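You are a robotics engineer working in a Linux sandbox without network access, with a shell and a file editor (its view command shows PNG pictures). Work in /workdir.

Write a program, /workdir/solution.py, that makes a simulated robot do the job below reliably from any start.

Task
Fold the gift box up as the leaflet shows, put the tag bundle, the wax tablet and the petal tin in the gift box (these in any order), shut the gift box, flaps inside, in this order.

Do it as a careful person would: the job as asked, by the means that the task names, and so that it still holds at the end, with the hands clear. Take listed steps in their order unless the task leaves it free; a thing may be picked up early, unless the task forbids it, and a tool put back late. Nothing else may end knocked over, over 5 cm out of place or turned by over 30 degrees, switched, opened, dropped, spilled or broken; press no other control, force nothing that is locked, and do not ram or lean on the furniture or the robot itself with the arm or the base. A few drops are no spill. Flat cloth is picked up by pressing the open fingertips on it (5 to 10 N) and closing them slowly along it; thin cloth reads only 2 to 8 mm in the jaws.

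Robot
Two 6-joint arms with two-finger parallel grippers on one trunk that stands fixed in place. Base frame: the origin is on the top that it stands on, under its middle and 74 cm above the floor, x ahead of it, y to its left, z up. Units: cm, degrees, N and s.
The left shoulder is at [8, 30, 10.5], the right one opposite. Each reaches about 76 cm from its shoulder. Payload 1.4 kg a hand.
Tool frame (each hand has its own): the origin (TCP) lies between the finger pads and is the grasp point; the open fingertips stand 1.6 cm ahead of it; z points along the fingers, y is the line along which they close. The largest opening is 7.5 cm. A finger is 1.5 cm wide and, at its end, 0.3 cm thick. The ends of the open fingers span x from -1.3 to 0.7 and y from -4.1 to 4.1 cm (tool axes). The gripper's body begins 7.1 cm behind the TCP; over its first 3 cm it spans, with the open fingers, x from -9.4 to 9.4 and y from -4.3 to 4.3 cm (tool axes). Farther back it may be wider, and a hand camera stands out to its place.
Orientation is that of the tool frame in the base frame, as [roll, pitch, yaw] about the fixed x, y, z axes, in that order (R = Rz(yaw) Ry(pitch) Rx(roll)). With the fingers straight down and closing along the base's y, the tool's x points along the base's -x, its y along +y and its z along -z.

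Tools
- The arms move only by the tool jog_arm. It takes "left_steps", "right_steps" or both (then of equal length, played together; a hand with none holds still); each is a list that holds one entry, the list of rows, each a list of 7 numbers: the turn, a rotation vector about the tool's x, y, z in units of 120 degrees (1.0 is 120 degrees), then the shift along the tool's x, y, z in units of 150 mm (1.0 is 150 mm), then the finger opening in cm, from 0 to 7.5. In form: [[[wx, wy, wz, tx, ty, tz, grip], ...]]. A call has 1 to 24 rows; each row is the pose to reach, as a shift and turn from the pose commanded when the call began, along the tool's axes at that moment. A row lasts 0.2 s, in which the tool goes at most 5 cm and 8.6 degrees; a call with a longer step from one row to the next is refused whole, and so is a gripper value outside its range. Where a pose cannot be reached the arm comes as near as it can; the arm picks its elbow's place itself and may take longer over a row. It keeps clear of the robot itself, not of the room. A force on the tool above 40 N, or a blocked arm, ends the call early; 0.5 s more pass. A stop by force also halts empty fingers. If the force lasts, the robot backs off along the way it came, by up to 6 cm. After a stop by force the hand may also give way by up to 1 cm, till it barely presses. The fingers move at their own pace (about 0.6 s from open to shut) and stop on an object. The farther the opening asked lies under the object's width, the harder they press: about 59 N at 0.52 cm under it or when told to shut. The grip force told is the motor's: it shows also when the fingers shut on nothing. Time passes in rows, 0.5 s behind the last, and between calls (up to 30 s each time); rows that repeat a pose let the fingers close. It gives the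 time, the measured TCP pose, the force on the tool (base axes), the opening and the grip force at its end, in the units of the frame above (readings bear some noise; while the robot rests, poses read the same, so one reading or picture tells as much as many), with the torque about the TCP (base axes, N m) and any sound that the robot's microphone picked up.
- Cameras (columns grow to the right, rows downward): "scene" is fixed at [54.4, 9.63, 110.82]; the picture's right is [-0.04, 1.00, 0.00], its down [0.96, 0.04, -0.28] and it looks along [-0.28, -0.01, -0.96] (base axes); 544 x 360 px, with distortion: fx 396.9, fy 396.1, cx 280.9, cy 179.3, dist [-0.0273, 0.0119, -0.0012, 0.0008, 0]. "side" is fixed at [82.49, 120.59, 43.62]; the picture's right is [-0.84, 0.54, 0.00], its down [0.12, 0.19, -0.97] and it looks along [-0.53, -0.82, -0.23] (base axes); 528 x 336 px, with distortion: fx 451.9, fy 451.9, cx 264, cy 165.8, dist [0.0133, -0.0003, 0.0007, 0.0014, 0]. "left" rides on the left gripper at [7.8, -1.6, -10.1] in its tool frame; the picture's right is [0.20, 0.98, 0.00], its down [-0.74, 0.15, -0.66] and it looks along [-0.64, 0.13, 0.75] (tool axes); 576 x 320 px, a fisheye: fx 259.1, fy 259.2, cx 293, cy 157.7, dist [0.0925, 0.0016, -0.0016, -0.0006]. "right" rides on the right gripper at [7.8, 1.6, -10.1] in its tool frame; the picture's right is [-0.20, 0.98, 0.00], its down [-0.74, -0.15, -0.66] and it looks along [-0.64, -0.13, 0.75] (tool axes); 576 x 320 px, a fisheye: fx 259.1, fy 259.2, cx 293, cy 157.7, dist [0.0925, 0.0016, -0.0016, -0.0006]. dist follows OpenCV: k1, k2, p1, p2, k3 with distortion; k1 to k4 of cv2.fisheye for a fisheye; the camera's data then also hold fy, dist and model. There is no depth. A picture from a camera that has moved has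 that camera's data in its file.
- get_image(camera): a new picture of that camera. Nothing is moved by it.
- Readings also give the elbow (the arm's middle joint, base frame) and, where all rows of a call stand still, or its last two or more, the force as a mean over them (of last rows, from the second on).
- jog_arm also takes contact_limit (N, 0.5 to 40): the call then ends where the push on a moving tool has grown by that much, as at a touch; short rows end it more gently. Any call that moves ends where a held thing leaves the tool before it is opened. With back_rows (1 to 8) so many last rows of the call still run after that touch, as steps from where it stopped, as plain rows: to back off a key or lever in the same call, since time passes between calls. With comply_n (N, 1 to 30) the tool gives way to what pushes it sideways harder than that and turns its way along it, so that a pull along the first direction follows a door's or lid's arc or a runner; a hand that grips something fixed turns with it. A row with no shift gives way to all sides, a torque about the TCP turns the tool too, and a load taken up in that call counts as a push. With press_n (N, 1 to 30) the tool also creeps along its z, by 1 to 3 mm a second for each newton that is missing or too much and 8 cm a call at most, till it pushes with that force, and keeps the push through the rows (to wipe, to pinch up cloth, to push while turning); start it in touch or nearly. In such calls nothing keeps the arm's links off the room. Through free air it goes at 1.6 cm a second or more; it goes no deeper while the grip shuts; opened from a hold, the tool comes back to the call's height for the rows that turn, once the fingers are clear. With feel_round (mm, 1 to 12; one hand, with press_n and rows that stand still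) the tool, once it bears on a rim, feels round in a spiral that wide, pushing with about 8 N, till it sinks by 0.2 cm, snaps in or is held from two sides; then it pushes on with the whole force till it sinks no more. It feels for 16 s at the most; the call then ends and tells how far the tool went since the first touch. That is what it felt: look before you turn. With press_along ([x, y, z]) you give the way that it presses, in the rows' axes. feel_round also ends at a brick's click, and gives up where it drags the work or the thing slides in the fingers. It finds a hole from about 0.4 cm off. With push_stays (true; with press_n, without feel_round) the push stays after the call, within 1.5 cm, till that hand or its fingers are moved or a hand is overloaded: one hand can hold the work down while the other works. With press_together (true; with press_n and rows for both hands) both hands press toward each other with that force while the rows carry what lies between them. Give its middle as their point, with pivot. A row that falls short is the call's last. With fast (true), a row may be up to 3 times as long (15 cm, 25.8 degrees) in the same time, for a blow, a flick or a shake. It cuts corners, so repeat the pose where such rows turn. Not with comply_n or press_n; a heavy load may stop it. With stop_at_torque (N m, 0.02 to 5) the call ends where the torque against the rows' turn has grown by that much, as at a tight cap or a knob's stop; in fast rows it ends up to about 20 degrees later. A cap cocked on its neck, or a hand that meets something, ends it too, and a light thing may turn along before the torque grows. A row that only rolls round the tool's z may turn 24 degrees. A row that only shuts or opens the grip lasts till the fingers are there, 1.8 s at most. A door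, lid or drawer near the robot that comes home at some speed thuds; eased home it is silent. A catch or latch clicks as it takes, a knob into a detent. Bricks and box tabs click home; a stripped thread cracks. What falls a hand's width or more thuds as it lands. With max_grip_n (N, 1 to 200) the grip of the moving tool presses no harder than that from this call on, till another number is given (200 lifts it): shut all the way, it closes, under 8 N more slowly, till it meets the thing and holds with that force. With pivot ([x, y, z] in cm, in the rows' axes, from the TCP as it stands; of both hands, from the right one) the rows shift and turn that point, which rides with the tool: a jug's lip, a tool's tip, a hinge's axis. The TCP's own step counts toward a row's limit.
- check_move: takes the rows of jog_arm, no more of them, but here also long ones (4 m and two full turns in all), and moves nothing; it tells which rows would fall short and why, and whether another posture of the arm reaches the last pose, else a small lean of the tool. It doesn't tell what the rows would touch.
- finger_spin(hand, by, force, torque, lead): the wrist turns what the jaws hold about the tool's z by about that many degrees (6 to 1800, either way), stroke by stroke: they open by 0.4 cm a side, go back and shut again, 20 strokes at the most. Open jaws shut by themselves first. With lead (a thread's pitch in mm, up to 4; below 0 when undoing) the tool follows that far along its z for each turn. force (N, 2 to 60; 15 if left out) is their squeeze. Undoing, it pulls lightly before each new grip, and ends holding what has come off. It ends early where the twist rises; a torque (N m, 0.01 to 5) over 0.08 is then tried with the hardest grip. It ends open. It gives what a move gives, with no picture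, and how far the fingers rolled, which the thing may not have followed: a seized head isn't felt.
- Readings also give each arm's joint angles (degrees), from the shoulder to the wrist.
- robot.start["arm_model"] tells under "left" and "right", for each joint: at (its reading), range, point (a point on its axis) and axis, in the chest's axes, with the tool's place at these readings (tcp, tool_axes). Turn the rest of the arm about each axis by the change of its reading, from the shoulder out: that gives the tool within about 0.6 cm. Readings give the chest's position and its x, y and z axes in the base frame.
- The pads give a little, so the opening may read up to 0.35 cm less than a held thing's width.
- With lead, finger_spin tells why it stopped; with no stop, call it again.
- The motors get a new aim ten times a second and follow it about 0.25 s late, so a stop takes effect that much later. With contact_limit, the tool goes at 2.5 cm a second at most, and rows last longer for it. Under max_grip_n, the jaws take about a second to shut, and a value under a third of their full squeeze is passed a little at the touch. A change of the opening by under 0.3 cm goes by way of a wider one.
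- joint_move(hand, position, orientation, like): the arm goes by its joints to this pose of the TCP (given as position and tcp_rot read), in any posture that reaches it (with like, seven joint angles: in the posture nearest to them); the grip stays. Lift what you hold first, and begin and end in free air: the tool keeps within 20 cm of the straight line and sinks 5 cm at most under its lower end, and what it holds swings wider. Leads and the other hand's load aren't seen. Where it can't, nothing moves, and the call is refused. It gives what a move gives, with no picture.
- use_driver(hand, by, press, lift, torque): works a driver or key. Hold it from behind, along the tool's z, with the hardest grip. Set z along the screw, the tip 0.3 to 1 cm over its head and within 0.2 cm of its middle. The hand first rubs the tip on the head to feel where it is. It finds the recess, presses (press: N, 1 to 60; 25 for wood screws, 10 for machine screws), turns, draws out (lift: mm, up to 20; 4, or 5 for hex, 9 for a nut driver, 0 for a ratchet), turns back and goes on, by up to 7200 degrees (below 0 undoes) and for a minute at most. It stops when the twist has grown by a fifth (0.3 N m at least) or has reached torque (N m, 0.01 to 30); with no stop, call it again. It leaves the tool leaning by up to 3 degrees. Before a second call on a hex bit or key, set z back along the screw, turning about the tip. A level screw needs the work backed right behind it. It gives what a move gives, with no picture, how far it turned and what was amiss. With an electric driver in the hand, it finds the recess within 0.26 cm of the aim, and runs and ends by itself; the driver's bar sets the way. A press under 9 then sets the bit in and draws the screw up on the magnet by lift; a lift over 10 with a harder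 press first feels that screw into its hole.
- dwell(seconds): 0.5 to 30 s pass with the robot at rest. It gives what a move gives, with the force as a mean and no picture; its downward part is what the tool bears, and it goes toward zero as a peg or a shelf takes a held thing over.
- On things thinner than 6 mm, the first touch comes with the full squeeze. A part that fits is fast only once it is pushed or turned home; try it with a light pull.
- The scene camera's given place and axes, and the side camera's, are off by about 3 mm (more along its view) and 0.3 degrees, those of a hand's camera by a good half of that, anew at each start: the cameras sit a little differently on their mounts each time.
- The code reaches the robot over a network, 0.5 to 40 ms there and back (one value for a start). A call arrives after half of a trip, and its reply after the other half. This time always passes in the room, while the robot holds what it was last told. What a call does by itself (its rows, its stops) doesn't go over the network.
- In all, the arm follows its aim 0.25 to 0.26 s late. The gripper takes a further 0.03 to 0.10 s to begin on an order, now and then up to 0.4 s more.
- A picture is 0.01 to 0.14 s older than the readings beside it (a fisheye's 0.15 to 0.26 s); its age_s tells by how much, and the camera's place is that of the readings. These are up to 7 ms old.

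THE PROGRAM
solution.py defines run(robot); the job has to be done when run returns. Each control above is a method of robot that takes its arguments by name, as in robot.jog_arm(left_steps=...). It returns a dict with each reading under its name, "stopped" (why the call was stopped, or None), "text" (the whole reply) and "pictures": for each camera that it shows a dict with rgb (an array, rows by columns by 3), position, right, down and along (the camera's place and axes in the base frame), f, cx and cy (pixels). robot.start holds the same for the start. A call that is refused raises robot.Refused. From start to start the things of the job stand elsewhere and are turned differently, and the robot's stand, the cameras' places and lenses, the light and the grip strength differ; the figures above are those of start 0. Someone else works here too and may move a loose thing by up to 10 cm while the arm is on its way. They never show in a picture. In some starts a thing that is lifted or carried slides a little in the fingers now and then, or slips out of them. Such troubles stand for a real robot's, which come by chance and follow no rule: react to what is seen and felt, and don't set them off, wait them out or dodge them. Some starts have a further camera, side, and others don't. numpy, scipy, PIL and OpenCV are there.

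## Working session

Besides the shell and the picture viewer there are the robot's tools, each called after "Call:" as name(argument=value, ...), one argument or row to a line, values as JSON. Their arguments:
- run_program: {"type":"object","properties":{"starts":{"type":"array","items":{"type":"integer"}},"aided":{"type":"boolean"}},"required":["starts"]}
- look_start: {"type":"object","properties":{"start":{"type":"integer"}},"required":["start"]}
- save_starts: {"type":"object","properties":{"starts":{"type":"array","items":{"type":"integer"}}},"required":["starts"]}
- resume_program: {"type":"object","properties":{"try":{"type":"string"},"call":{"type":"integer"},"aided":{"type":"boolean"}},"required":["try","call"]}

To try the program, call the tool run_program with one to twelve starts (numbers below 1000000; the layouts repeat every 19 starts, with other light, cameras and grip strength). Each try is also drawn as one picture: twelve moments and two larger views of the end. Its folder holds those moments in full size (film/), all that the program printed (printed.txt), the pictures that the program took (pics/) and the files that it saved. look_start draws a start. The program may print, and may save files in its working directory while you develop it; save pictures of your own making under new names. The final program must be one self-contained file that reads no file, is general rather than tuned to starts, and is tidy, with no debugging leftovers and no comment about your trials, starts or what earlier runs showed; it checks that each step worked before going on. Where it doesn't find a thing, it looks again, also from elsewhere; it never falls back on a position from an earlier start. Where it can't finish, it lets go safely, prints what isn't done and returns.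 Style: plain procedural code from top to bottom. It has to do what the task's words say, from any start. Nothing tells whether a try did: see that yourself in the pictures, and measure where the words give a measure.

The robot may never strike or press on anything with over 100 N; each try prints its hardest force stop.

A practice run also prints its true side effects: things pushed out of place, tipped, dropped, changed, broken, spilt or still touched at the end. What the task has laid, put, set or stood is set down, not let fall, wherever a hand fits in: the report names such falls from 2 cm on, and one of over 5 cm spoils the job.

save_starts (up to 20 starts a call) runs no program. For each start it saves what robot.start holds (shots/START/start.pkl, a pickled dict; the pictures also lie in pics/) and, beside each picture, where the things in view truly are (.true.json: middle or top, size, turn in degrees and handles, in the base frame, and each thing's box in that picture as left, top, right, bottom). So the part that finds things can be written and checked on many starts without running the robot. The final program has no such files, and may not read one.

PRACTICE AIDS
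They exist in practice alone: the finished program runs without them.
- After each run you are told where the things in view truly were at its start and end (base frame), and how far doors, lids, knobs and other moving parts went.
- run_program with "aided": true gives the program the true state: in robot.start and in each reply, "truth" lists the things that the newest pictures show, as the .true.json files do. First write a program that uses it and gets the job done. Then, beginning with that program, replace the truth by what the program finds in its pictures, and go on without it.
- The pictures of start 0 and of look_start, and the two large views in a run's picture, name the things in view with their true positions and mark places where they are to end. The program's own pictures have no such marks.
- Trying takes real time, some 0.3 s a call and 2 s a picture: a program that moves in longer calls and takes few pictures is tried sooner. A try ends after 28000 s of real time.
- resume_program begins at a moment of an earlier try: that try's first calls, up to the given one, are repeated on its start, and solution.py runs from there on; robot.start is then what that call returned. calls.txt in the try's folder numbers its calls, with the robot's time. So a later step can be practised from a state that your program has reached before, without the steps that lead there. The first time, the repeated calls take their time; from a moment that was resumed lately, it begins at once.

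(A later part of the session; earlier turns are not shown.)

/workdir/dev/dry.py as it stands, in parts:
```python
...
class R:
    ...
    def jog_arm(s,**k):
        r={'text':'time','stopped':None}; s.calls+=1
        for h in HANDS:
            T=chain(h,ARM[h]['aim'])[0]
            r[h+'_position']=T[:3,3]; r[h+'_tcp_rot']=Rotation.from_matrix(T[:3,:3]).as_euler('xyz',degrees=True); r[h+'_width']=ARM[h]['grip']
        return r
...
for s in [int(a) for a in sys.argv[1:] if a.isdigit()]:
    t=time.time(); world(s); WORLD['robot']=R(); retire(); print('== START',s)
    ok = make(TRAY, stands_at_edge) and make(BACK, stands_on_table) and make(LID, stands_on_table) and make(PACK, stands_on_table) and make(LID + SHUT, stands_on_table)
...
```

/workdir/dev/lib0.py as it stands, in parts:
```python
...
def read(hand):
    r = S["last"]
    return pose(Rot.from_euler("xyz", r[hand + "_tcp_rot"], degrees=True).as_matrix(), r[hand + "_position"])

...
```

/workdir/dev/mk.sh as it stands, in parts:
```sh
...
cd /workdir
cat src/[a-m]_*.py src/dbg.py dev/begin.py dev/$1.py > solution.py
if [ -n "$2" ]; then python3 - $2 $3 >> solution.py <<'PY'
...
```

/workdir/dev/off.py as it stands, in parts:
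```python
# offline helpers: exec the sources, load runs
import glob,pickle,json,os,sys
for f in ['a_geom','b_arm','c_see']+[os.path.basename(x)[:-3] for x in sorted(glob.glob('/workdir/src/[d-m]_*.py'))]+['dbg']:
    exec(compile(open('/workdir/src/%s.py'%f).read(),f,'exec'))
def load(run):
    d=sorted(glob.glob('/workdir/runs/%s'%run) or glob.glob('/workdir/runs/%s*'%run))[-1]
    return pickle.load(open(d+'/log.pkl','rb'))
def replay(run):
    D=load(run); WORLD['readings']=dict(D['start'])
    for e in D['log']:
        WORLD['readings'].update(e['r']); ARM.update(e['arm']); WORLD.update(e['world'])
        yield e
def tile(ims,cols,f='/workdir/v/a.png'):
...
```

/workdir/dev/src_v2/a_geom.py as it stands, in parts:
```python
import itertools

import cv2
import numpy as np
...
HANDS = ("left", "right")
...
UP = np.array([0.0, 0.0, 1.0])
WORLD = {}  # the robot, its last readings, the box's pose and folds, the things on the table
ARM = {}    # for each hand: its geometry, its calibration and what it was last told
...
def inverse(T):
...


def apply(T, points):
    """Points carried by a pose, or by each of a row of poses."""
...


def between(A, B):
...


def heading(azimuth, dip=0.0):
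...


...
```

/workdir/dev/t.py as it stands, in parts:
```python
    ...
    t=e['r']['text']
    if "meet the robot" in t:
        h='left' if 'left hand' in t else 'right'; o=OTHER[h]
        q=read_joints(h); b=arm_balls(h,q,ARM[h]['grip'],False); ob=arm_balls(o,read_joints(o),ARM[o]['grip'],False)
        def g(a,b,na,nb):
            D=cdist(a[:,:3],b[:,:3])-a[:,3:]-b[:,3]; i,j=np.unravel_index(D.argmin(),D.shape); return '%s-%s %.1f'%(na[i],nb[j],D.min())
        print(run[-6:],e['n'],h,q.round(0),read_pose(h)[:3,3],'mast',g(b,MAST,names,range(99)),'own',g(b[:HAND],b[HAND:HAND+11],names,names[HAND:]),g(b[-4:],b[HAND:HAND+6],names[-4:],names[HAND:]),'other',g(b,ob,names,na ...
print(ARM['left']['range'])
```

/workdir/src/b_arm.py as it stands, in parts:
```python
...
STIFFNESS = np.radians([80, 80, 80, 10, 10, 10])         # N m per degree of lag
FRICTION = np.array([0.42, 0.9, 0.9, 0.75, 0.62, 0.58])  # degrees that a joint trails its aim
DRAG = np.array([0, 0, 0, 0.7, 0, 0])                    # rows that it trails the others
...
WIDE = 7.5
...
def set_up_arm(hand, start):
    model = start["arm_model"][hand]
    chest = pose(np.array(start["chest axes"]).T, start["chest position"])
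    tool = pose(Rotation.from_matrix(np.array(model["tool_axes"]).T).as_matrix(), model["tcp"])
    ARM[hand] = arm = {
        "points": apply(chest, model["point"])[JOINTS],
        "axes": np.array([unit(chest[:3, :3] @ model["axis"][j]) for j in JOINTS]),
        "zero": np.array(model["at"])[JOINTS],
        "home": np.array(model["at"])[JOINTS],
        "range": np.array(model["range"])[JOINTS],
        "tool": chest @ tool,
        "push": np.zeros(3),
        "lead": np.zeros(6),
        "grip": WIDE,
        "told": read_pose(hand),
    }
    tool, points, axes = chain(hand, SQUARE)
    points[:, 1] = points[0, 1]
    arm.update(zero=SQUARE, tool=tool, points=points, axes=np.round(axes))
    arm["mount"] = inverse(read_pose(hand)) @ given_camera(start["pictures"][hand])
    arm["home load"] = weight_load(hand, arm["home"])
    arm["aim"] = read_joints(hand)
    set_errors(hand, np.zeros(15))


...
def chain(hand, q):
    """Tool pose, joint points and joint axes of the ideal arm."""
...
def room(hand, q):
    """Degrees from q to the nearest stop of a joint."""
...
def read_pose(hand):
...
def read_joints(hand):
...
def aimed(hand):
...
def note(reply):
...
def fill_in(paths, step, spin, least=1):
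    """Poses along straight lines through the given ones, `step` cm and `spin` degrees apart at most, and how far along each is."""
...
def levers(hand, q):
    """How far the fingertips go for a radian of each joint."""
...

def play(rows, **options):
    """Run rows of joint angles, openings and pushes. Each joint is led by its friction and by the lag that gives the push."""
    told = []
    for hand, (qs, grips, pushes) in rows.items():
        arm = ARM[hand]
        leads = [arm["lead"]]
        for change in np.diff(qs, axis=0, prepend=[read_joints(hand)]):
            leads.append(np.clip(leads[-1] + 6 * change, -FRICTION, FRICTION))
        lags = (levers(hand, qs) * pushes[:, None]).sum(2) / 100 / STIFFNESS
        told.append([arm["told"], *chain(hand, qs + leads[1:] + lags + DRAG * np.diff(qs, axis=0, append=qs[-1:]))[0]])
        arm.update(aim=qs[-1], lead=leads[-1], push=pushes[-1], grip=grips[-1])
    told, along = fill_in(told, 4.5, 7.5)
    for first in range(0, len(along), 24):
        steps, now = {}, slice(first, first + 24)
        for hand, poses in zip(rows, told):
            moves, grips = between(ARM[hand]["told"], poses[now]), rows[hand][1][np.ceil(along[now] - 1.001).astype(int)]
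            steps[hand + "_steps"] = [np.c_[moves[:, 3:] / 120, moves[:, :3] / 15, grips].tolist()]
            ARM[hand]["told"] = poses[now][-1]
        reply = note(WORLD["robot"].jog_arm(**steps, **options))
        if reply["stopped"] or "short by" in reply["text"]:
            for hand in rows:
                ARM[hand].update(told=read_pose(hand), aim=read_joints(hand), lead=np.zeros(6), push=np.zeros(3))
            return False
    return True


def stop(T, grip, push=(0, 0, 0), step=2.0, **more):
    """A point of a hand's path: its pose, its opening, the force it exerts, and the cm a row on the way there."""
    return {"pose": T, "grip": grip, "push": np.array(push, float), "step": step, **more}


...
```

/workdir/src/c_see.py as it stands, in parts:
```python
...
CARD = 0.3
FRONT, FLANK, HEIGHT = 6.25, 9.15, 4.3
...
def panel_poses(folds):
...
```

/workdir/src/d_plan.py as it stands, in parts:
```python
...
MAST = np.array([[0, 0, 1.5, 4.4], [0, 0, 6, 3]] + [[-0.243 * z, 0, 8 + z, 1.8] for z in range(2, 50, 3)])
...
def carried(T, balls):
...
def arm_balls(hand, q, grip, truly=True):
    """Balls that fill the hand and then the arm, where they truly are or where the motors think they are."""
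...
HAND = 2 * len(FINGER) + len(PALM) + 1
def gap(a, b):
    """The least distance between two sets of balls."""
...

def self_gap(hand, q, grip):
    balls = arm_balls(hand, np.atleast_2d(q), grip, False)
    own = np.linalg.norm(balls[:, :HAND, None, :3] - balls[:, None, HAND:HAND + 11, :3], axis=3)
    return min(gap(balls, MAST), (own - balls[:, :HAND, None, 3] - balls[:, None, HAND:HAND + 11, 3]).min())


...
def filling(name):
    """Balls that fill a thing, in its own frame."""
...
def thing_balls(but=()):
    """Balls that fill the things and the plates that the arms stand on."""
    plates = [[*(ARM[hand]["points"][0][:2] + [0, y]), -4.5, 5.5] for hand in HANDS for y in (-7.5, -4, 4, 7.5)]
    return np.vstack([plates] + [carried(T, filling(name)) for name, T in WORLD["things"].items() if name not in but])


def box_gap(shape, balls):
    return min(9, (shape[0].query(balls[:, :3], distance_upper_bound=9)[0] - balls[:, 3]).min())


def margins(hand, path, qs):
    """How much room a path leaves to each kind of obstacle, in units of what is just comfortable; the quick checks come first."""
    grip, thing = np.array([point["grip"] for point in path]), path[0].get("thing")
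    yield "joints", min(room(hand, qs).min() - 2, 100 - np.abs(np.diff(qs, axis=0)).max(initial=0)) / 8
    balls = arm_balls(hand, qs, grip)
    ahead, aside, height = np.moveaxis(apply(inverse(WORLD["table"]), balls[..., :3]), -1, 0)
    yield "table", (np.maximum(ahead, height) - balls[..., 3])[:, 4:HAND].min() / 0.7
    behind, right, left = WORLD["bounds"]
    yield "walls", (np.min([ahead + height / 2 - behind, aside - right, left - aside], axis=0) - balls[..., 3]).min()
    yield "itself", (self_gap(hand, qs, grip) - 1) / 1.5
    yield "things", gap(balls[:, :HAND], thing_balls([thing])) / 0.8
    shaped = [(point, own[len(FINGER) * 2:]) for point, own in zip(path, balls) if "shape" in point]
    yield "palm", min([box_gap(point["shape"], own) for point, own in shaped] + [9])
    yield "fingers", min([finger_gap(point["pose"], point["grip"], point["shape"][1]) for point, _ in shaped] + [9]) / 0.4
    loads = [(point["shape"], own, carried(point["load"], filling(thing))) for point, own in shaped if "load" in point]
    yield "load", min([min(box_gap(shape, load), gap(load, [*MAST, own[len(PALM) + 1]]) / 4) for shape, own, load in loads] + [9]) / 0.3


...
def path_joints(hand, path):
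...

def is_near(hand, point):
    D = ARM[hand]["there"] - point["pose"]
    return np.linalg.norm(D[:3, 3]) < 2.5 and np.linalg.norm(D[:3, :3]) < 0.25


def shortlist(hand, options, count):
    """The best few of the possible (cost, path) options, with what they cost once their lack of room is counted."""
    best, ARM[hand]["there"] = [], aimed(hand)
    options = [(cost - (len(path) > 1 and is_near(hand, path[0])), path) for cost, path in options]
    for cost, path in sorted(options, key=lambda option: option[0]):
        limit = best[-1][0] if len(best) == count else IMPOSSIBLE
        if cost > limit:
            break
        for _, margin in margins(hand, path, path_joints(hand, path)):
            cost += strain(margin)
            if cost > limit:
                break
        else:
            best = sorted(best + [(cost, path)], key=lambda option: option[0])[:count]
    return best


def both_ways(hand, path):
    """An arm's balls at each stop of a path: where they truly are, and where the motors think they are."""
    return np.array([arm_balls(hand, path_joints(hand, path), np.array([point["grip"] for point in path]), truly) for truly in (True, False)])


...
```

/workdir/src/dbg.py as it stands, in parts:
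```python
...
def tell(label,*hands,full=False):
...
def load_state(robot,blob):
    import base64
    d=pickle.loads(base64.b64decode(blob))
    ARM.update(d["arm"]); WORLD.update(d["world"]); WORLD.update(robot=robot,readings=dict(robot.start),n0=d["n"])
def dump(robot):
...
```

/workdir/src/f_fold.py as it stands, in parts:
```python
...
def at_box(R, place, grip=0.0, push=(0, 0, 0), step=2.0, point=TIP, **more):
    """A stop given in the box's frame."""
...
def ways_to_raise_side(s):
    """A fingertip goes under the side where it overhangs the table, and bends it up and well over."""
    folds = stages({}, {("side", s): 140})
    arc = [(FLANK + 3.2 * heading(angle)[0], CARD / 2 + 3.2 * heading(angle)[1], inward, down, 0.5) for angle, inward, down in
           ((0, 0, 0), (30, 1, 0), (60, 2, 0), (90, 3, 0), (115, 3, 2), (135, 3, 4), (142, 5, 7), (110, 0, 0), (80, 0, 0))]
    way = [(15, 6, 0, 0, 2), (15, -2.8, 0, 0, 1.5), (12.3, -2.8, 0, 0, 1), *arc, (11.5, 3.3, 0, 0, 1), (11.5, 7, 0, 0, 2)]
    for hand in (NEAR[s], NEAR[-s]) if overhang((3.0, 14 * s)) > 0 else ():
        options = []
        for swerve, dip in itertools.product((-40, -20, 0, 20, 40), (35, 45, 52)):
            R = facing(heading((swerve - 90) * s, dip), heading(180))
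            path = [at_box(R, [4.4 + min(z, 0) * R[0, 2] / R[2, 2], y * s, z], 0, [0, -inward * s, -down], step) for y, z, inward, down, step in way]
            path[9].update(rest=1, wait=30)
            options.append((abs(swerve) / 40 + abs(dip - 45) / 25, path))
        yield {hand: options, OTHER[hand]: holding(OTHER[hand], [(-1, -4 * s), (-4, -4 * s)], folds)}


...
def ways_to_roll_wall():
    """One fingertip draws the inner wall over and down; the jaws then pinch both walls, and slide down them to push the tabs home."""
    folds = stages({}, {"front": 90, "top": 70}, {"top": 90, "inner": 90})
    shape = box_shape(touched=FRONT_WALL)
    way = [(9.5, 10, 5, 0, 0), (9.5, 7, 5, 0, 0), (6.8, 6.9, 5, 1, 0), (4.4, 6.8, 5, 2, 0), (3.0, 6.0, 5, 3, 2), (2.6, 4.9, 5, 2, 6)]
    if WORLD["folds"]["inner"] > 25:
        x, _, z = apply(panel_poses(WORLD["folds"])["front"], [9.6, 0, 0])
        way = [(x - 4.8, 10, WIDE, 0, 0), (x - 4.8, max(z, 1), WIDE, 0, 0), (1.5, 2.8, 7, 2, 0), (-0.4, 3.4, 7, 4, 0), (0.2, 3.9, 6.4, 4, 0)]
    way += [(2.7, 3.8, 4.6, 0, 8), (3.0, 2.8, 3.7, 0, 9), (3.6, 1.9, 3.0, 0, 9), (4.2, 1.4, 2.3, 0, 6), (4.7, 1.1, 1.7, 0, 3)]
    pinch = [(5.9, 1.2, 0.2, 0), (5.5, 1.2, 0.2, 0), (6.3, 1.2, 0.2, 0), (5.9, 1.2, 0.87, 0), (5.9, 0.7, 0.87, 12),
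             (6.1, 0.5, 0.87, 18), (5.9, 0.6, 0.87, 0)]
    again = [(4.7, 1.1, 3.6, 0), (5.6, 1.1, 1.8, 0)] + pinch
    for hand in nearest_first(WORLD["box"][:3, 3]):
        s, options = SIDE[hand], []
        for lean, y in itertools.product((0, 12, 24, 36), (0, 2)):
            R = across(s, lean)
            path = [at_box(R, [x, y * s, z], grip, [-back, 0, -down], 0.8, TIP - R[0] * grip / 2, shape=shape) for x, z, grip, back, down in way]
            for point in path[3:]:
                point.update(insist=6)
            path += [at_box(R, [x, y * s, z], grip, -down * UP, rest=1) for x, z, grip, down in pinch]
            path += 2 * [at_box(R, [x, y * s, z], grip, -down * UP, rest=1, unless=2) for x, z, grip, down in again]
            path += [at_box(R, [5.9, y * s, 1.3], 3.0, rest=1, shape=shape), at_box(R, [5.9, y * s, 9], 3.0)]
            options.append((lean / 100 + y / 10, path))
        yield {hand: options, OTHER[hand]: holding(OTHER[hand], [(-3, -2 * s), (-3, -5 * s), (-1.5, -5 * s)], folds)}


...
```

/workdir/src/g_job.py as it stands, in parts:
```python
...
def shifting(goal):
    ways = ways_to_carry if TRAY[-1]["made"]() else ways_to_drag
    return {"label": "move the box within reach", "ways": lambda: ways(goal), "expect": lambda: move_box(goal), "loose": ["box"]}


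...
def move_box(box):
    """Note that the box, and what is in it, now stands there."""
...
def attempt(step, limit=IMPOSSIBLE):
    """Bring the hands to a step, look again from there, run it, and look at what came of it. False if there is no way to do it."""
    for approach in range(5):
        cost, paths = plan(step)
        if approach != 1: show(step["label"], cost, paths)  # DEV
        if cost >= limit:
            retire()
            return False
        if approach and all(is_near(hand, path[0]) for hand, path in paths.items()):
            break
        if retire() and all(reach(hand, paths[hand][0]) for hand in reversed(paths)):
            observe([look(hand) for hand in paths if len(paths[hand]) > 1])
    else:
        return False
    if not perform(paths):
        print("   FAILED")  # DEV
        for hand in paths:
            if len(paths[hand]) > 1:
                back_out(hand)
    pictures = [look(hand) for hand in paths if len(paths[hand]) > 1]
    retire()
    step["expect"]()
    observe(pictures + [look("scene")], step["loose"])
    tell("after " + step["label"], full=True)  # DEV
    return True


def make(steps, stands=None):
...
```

```bash
cd /workdir && sed -i 's/q=read_joints(h); b=/q=solve_chain(h,ARM[h]["told"]); b=/; s/read_pose(h)\[:3,3\]/ARM[h]["told"][:3,3],t[t.index("short by"):][9:28]/; s/if "meet the robot" in t/if "meet the robot" in t and "row 1:" not in t/' dev/t.py && python3 dev/t.py; grep -h "stand\|meet the" runs/0[0-3]*/printed.txt | cut -c1-150 | head
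```

```text
start2 9 left [ 87. -58. 145.  64.  88. -66.] [10.15 16.17  9.98] 0.7 cm and 1.0 degr mast f7-4 11.4 own f8-L0.1 0.8 L2.7-L1.1 11.4 other f5-L0.1 37.8
start2 168 left [ 87. -23. 161.  36.  91. -58.] [10.67 17.31 -3.46] 2.3 cm and 5.0 degr mast L3.2-3 7.0 own p10-L0.1 3.9 L2.7-L1.0 6.1 other L3.2-f7 8.8
start2 188 left [ 91. -36. 166.  43.  94. -52.] [10.38 20.52 -3.04] 1.9 cm and 4.0 degr mast L3.2-3 8.9 own p10-L0.1 0.8 L2.7-L0.1 4.1 other L3.2-p3 10.9
start2 208 left [ 90. -38. 166.  45.  93. -52.] [10.27 21.03 -3.07] 0.5 cm and 1.0 degr mast L3.2-3 9.5 own p10-L0.1 0.3 L2.7-L0.1 3.9 other L3.2-p3 10.6
start2 227 left [ 91. -39. 166.  46.  94. -50.] [10.45 21.32 -2.95] 0.6 cm and 1.0 degr mast L3.2-3 9.6 own p10-L0.1 0.1 L2.7-L0.1 3.7 other L3.2-p3 10.6
start5 166 left [ 90. -24. 165.  36.  91. -91.] [10.9  17.29 -4.37] 0.7 cm and 2.0 degr mast L3.2-1 7.4 own p10-L0.1 2.1 L2.7-L0.1 4.6 other L3.2-f7 11.0
start5 187 left [ 87. -19. 156.  46.  87. -93.] [10.29 16.47 -2.34] 1.8 cm and 4.0 degr mast L3.2-3 6.5 own p6-L0.1 4.2 L2.7-L1.0 8.0 other L3.2-f7 8.7
start5 207 left [ 94. -36. 166.  44.  94. -56.] [10.05 20.4  -3.12] 0.5 cm and 1.0 degr mast L3.2-3 8.8 own p10-L0.1 0.6 L2.7-L0.1 4.0 other L3.2-f7 10.6
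start5 226 left [ 94. -39. 167.  46.  94. -55.] [10.11 20.95 -3.05] 0.5 cm and 1.0 degr mast L3.2-3 9.3 own p10-L0.1 0.1 L2.7-L0.1 3.7 other L3.2-f7 10.1
041 596 right [-17. -41. 141.  76.  56.  10.] [ 15.55 -22.46  11.09] 0.9 cm and 1.0 degr mast L2.1-11 18.9 own p0-L0.1 1.9 L3.1-L0.1 11.3 other f0-f2 8.0
[[-148.  173.]
 [ -88.  118.]
 [   2.  175.]
 [ -88.   88.]
 [   2.  178.]
 [-118.  118.]]
{'stopped': None, 'text': "left hand would fall short: row 9, 10 (row 9: the arm would meet the robot's body; short by 1.2 cm and 0.0 degrees; no clea
   [31] ["right hand out of reach, approached as far as the arm can: row 2 (row 2: the arm would meet the robot's body; short by 0.7 cm and 2.0 degree
500 Counter({"the arm would meet the robot's body": 257, 'every row is in reach': 118, 'joint 6 at its end (1 is at the shoulder)': 68, 'joint 4 at it
   [176] ['left hand out of reach, approached as far as the arm can: row 3 (row 3: the arm would meet the other arm; short by 0.5 cm and 2.0 degrees)'
   [177] ['left hand out of reach, approached as far as the arm can: row 1 (row 1: the arm would meet the other arm; short by 0.7 cm and 3.0 degrees)'
   [178] ['left hand out of reach, approached as far as the arm can: row 1 (row 1: the arm would meet the other arm; short by 0.5 cm and 3.0 degrees)'
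   [179] ['left hand out of reach, approached as far as the arm can: row 1 (row 1: the arm would meet the other arm; short by 0.6 cm and 3.0 degrees)'
   [180] ['left hand out of reach, approached as far as the arm can: row 1 (row 1: the arm would meet the other arm; short by 0.7 cm and 3.0 degrees)'
   [181] ['left hand out of reach, approached as far as the arm can: row 1 (row 1: the arm would meet the other arm; short by 0.9 cm and 3.0 degrees)'
   [182] ['left hand out of reach, approached as far as the arm can: row 2 (row 2: the arm would meet the other arm; short by 1.9 cm and 2.0 degrees)'
```

```bash
cd /workdir && f() { sed -E 's/ \| [lr] tip/ /; s/box\([^)]*\) //' | cut -c1-120; }; grep -A42 -m1 "PLAN lock" runs/039_start6/printed.txt | f; grep -l click runs/0[0-3]*/printed.txt | tr '\n' ' '
```

```text
PLAN lock the inner wall 1.53 | l az-90 dip78 cam90 joints 0.9 palm 1.1 | r az5 dip62 cam-67 | gap 3.5
[257]   4: FE+=90 FE-=89 BE+=83 BE-=82 S+=79 S-=80 FW=83 WT=56 IW=4 (6.6 -0.1 6.5) d(-0.3 -0.1 -0.3) F(7 -5 2) w5.00
[258]   5: FE+=102 FE-=101 S+=81 S-=81 FW=92 IW=7 (5.3 -0.0 5.9) d(-0.1 -0.1 -0.1) F(7 -5 4) w4.95
[259]   6: S+=84 S-=84 WT=66 IW=14 (5.1 0.0 5.0) d(-0.0 -0.0 0.1) F(5 -3 6) w4.95
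[260]   7: FE+=99 FE-=99 S+=90 S-=90 FW=91 WT=86 (4.9 0.0 3.7) d(-0.1 -0.0 -0.1) F(0 0 9) w4.63
[261]   8: FE+=92 FE-=92 FW=90 WT=98 IW=24 (4.8 -0.0 2.5) d(-0.0 -0.0 -0.3) F(1 -2 9) w3.73
[262]   9: IW=34 (5.0 0.1 2.2) d(-0.1 0.1 0.3) F(-2 -2 10) w2.95
[263]   10: FE+=91 FE-=91 IW=49 (5.3 0.1 1.8) d(0.0 0.1 0.4) F(-2 -0 8) w2.33
[264]   11: FE+=90 FE-=90 WT=97 IW=59 (5.6 0.1 1.8) d(0.0 0.1 0.7) F(-1 0 11) w1.87
[265]   12: FW=90 WT=88 IW=71 (5.6 0.1 1.9) d(-0.3 0.1 0.7) F(-1 0 8) w1.66
[266]   13: IW=73 (5.4 0.0 1.9) d(-0.0 -0.0 0.7) F(3 2 8) w1.61
[267]   14: S+=88 S-=88 FW=90 WT=79 IW=87 (5.8 0.1 1.9) d(-0.4 0.1 0.7) F(-6 6 2) w1.38
[268]   15: (5.6 0.0 2.0) d(-0.2 -0.0 0.8) F(6 -3 9) w1.37
[269]   16: WT=76 IW=90 (5.6 0.0 1.8) d(-0.3 0.0 1.1) F(3 -1 21) w1.38
[270]   17: FE+=91 FE-=91 FW=91 WT=75 IW=92 (5.4 0.2 1.6) d(-0.2 0.2 1.1) F(4 -1 26) w1.38
[271]   18: WT=72 IW=98 (5.8 0.2 1.7) d(-0.3 0.1 1.2) F(-5 4 24) w1.22
[272]   19: WT=71 IW=100 (5.7 -0.0 2.0) d(-0.2 -0.1 1.4) F(3 -3 7) w1.23
[273]   20: FW=89 WT=78 IW=89 (5.6 -0.0 1.6) d(-0.2 -0.1 0.8) F(-1 2 6) w1.53
   [274] stopped in row 2 (left hand): the held thing left the tool; the commanded pose is now the measured one
[274]   21: FE+=90 FE-=90 (5.7 0.1 1.7) d(0.0 0.0 0.0) F(-0 -1 2) w1.52
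   FAILED
   resync right [ -0.16   0.47  -5.72  -8.3  -14.28   2.06]
[285] after lock the inner wall: FE+=83 FE-=84 BE+=83 BE-=82 S+=83 S-=82 FW=53 WT=55 IW=54 W-=1
PLAN lock the inner wall 1.72 | l az-90 dip54 cam90 fingers 1.2 | r az40 dip62 cam171 | gap 2.5
[291]   4: FE+=95 FE-=95 FW=90 WT=50 IW=53 (2.6 2.0 3.0) d(-0.5 0.1 -0.4) F(9 -2 -0) w7.24
[292]   5: FE+=92 FE-=93 FW=88 (3.2 2.2 3.7) d(-0.5 0.4 -0.2) F(1 -0 -3) w6.44
[293]   6: FE+=89 FE-=89 S-=84 FW=86 IW=71 (4.8 2.3 2.5) d(-0.7 0.7 -1.3) F(-6 0 -0) w4.64
[294]   7: S+=86 S-=86 WT=59 IW=80 (4.8 2.4 1.6) d(-0.4 0.8 -1.2) F(0 -1 4) w3.67
[295]   8: S+=87 S-=87 FW=88 WT=69 IW=82 (5.3 2.4 1.4) d(-0.2 0.8 -0.5) F(-2 -1 4) w2.93
[296]   9: S+=88 S-=88 WT=75 IW=86 (5.6 2.0 1.4) d(-0.2 0.4 -0.0) F(-6 4 -0) w2.30
[297]   10: FW=89 WT=78 IW=89 (5.6 1.7 1.3) d(-0.3 0.0 0.2) F(-5 5 1) w1.74
[298]   11: FW=90 WT=70 IW=110 (6.1 1.8 1.3) d(-0.1 0.1 0.1) F(-6 5 0) w0.85
[299]   12: (5.9 1.7 1.4) d(0.1 -0.1 0.2) F(5 -2 2) w0.85
[300]   13: (6.1 1.8 1.3) d(-0.4 0.0 0.1) F(-9 3 1) w0.85
[301]   14: IW=108 (5.8 1.8 1.2) d(-0.2 -0.1 0.0) F(5 -3 2) w0.99
   [302] heard: click, click
[302]   15: WT=81 IW=100 (5.9 2.1 0.0) d(-0.1 0.2 -0.7) F(1 -1 12) w0.97
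[303]   16: FE+=90 FE-=90 (5.7 2.2 -0.1) d(0.0 0.4 -0.6) F(3 -1 14) w0.97
[304]   17: (6.0 2.4 -0.1) d(-0.3 0.5 -0.6) F(-5 2 16) w0.96
[305]   18: (5.9 1.9 0.3) d(-0.1 0.0 -0.3) F(5 -2 -2) w0.97
[306]   19: IW=98 (5.8 2.0 0.5) d(-0.1 0.1 -0.3) F(-0 0 -4) w1.46
[307]   20: (5.9 1.9 1.3) d(-0.0 0.1 -0.2) F(0 1 -4) w1.46
[308]   21: IW=100 (5.9 1.9 1.2) d(-0.1 0.1 0.0) F(-1 3 1) w0.88
runs/028_start0/printed.txt runs/039_start6/printed.txt 
```

```bash
cd /workdir && python3 - <<'E'
s=open('src/b_arm.py').read()
a=s.index("def play(rows"); b=s.index("def stop(T")
s=s[:a]+'''def lag_for(hand, qs, pushes):
    """How far the soft joints must be told beyond their places for the fingertips to push like that."""
    return (levers(hand, qs) * np.asarray(pushes)[:, None]).sum(2) / 100 / STIFFNESS


def send(poses, grips, **options):
    """Tell both arms their poses and openings, row by row. Card that springs from the jaws stops a call; the rest is then sent again."""
    while len(grips[0]):
        poses, along = fill_in([[ARM[hand]["told"], *own] for hand, own in zip(HANDS, poses)], 4.5, 7.5)
        grips, steps, done = np.array(grips)[:, np.ceil(along - 1.001).astype(int)], {}, 24
        for hand, own, grip in zip(HANDS, poses, grips):
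            moves = between(ARM[hand]["told"], own[:done])
            steps[hand + "_steps"] = [np.c_[moves[:, 3:] / 120, moves[:, :3] / 15, grip[:done]].tolist()]
            ARM[hand]["told"] = own[:done][-1]
        reply = note(WORLD["robot"].jog_arm(**steps, **options))
        if reply["stopped"]:
            for hand in HANDS:
                ARM[hand]["told"] = read_pose(hand)
            sprung = re.search(r"in row (\\d+).*left the tool", reply["text"])
            if not sprung:
                for hand in HANDS:
                    ARM[hand].update(aim=read_joints(hand), lead=np.zeros(6), push=np.zeros(3))
                return False
            done = int(sprung[1]) - 1
        poses, grips = [own[done:] for own in poses], grips[:, done:]
    return all(float(miss) < 1.5 for miss in re.findall(r"short by ([\\d.]+) cm", reply["text"]))


def play(rows, **options):
    """Run rows of joint angles, openings and pushes. Each joint is led by its friction and by the lag that gives the push."""
    count = len(next(iter(rows.values()))[0])
    poses, grips = ({hand: [ARM[hand][key]] * count for hand in HANDS} for key in ("told", "grip"))
    for hand, (qs, grips[hand], pushes) in rows.items():
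        leads = [ARM[hand]["lead"]]
        for change in np.diff(qs, axis=0, prepend=[read_joints(hand)]):
            leads.append(np.clip(leads[-1] + 6 * change, -FRICTION, FRICTION))
        poses[hand] = chain(hand, qs + leads[1:] + lag_for(hand, qs, pushes) + DRAG * np.diff(qs, axis=0, append=qs[-1:]))[0]
        ARM[hand].update(aim=qs[-1], lead=leads[-1], push=pushes[-1], grip=grips[hand][-1])
    return send(list(poses.values()), list(grips.values()), **options)


'''+s[b:]
open('src/b_arm.py','w').write(s)
s=open('src/a_geom.py').read().replace("import itertools\n","import itertools\nimport re\n"); open('src/a_geom.py','w').write(s)

s=open('src/d_plan.py').read()
s=s.replace('''    return min(gap(balls, MAST), (own''','''    return min(gap(balls, MAST), gap(balls[:, :HAND], plates()), (own''')
s=s.replace('''def self_gap(''','''def plates():
    """Balls that fill the plates that the arms stand on."""
    return [[*(ARM[hand]["points"][0][:2] + [0, y]), -4.5, 5.5] for hand in HANDS for y in (-7.5, -4, 4, 7.5)]


def self_gap(''')
a=s.index('    """Balls that fill the things and'); b=s.index("def box_gap")
s=s[:a]+'''    return np.vstack([plates()] + [carried(T, filling(name)) for name, T in WORLD["things"].items() if name not in but])


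'''+s[b:]
s=s.replace('''    yield "itself", (self_gap(hand, qs, grip) - 1) / 1.5
''','''    told = qs + lag_for(hand, qs, [point["push"] for point in path])
    yield "lag", room(hand, told).min() / 2
    yield "itself", (self_gap(hand, told, grip) - 1.3) / 1.5
''')
s=s.replace('''where they truly are, and where the motors think they are."""
    return np.array([arm_balls(hand, path_joints(hand, path), np.array([point["grip"] for point in path]), truly) for truly in (True, False)])''','''where they truly are, and where the motors are told to be."""
    qs, grip = path_joints(hand, path), np.array([point["grip"] for point in path])
    return np.array([arm_balls(hand, qs, grip), arm_balls(hand, qs + lag_for(hand, qs, [point["push"] for point in path]), grip, False)])''')
s=s.replace('''def is_near(hand, point):
    D = ARM[hand]["there"] - point["pose"]
''','''def is_near(T, point):
    D = T - point["pose"]
''')
s=s.replace('''with what they cost once their lack of room is counted."""
    best, ARM[hand]["there"] = [], aimed(hand)
    options = [(cost - (len(path) > 1 and is_near(hand, path[0])), path) for cost, path in options]
''','''with what they cost once their lack of room is counted.
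    One that begins where the hand is counts as cheaper, and one like a try that has failed as dearer."""
    best, marks = [], [(-1, aimed(hand))] + [(0.5, WORLD["box"] @ T) for T in ARM[hand]["failed"]]
    options = [(cost + sum(more for more, T in marks if len(path) > 1 and is_near(T, path[0])), path) for cost, path in options]
''')
open('src/d_plan.py','w').write(s)
s=open('src/b_arm.py').read().replace('''        "grip": WIDE,\n''','''        "grip": WIDE,\n        "failed": [],\n'''); open('src/b_arm.py','w').write(s)
s=open('src/dbg.py').read().replace('''ARM.update(d["arm"]);''','''ARM.update({h:{"failed":[],**a} for h,a in d["arm"].items()});'''); open('src/dbg.py','w').write(s)

s=open('src/g_job.py').read()
s=s.replace("is_near(hand, path[0])","is_near(aimed(hand), path[0])")
s=s.replace('''    tell("after " + step["label"], full=True)  # DEV
''','''    tell("after " + step["label"], full=True)  # DEV
    for hand in paths:
        ARM[hand]["failed"] = [] if step["made"]() else [*ARM[hand]["failed"], inverse(WORLD["box"]) @ paths[hand][0]["pose"]]
''')
s=s.replace('''"expect": lambda: move_box(goal), "loose": ["box"]}''','''"expect": lambda: move_box(goal), "loose": ["box"],
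            "made": lambda: is_near(WORLD["box"], {"pose": goal})}''')
open('src/g_job.py','w').write(s)

s=open('src/f_fold.py').read()
a=s.index("    arc = [(FLANK"); b=s.index("    way = [(15, 6")
s=s[:a]+'''    arc = [(FLANK + 3.2 * heading(angle)[0], CARD / 2 + 3.2 * heading(angle)[1], inward, down, 0.5) for angle, inward, down in
           ((0, 0, -1), (30, 1, -2), (60, 2, -1.5), (90, 3, 0), (115, 3, 1.5), (135, 3, 4), (142, 5, 7), (110, 0, 0), (80, 0, 0))]
'''+s[b:]
s=s.replace('''            path[9].update(rest=1, wait=30)
            options.append((abs(swerve) / 40''','''            for point in path[3:8]:
                point.update(insist=4)
            path[9].update(rest=1, wait=30)
            options.append((abs(swerve) / 40''')
a=s.index("    way = [(9.5, 10, 5"); b=s.index("        x, _, z = apply(panel_poses(WORLD[\"folds\"])[\"front\"], [9.6")
s=s[:a]+'''    top, inner = WORLD["folds"]["top"], WORLD["folds"]["inner"]
    spots = [apply(panel_poses({"front": front, "top": top + more, "inner": inner})["inner"], [13.8, 0, 0])[::2]
             for front, more in ((WORLD["folds"]["front"], 0), (62, 3), (80, 8), (90, 20))]
    way = [(spots[0][0] + 1.2, 10, 5, 0, 0), (*spots[0] + [1.2, 0.2], 5, 0, 0), (*spots[1], 5, 1, 0), (*spots[2], 5, 2, 0), (*spots[3], 5, 3, 2),
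           (2.6, min(4.9, spots[3][1]), 5, 2, 6)]
    if top + inner > 100:
'''+s[b:]
s=s.replace('''            path += [at_box(R, [x, y * s, z], grip, -down * UP, rest=1) for x, z, grip, down in pinch]''','''            path += [at_box(R, [x, y * s, z], grip, -down * UP, rest=1, width=(0.6, 2.2)) for x, z, grip, down in pinch]''')
open('src/f_fold.py','w').write(s)
E
export OMP_NUM_THREADS=1 OPENBLAS_NUM_THREADS=1; (python3 dev/dry.py 2 0 > v/d1.txt 2>&1 &  python3 dev/dry.py 3 5 >v/d2.txt 2>&1; wait); cat v/d1.txt v/d2.txt | grep -v '^ *rehearse' | sed 's/   rehearse.*//' | tr '\n' ' ' | sed 's/== START/\n&/g; s/move box withi/mv/g; s/turn an //g; s/turn a //g;s/raise a //g'; dev/mk.sh aid 044_start0 213
```

```text
== START 2 side inf;  move tag bundl 1.8r; mv 1.5l; side 0.2l; side 0.2r; ear in 0.5l; ear in 1.8l; ear in 0.5r; ear in 1.3r; raise front wa 0.1l; crease front w 2.2l; lock inner wal 2.0l; raise back wal 1.9l; wing in inf;  mv 0.6r; wing in 2.3l; wing in 1.9l; turn flap in inf;  mv 0.4r; turn flap in 2.1l; put tag bundle inf;  mv 0.4r; put tag bundle 1.9r; put wax tablet 2.5l; put petal tin  1.0l; shut lid 2.2l;  mv 0.7r; shut lid 0.9l;  RESULT 2 True 82s 316 
== START 0 side inf;  mv 0.4l; side 0.2l; side 0.2r; ear in 0.7l; ear in 1.4l; ear in 0.8r; ear in 1.2r; raise front wa 0.2l; crease front w 2.1r; lock inner wal 2.3l; raise back wal 1.4l; wing in 2.0l; wing in inf;  mv 0.7r; wing in 1.8l; turn flap in inf;  mv 0.5r; turn flap in 2.1l; put tag bundle inf;  mv 0.5r; put tag bundle 2.6r; put wax tablet 2.3r; put petal tin  0.9l; shut lid 2.2l;  mv 0.7r; shut lid 0.8l;  RESULT 0 True 61s 307 
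== START 3 side inf;  mv 0.4l; side 1.9l; side 1.8r; ear in 0.4l; ear in 0.6l; ear in 2.0l; ear in 2.7l; raise front wa 0.4l; crease front w 2.5l; lock inner wal 1.3l; raise back wal 2.1l; wing in 2.5r; wing in 1.5r; turn flap in 2.8l; put tag bundle inf;  mv 0.7l; put tag bundle 1.3r; put wax tablet 1.2r; put petal tin  2.6l; shut lid 0.8l;  RESULT 3 True 41s 292 
== START 5 side inf;  move wax table 1.8r; mv 0.4l; side 0.2l; side 0.2r; ear in 0.5l; ear in 1.6l; ear in 0.5r; ear in 1.2r; raise front wa 0.2r; crease front w 2.2l; lock inner wal 2.0r; raise back wal 2.0l; wing in inf;  mv 0.5r; wing in 2.3l; wing in 1.9l; turn flap in inf;  mv 0.4r; turn flap in 2.1l; put tag bundle inf;  mv 0.7l; put tag bundle 3.1l; put wax tablet inf;  mv 0.5r; put wax tablet 1.5r; put petal tin  1.2l; shut lid inf;  mv 1.1r; shut lid 0.9l;  RESULT 5 True 83s 321 
```

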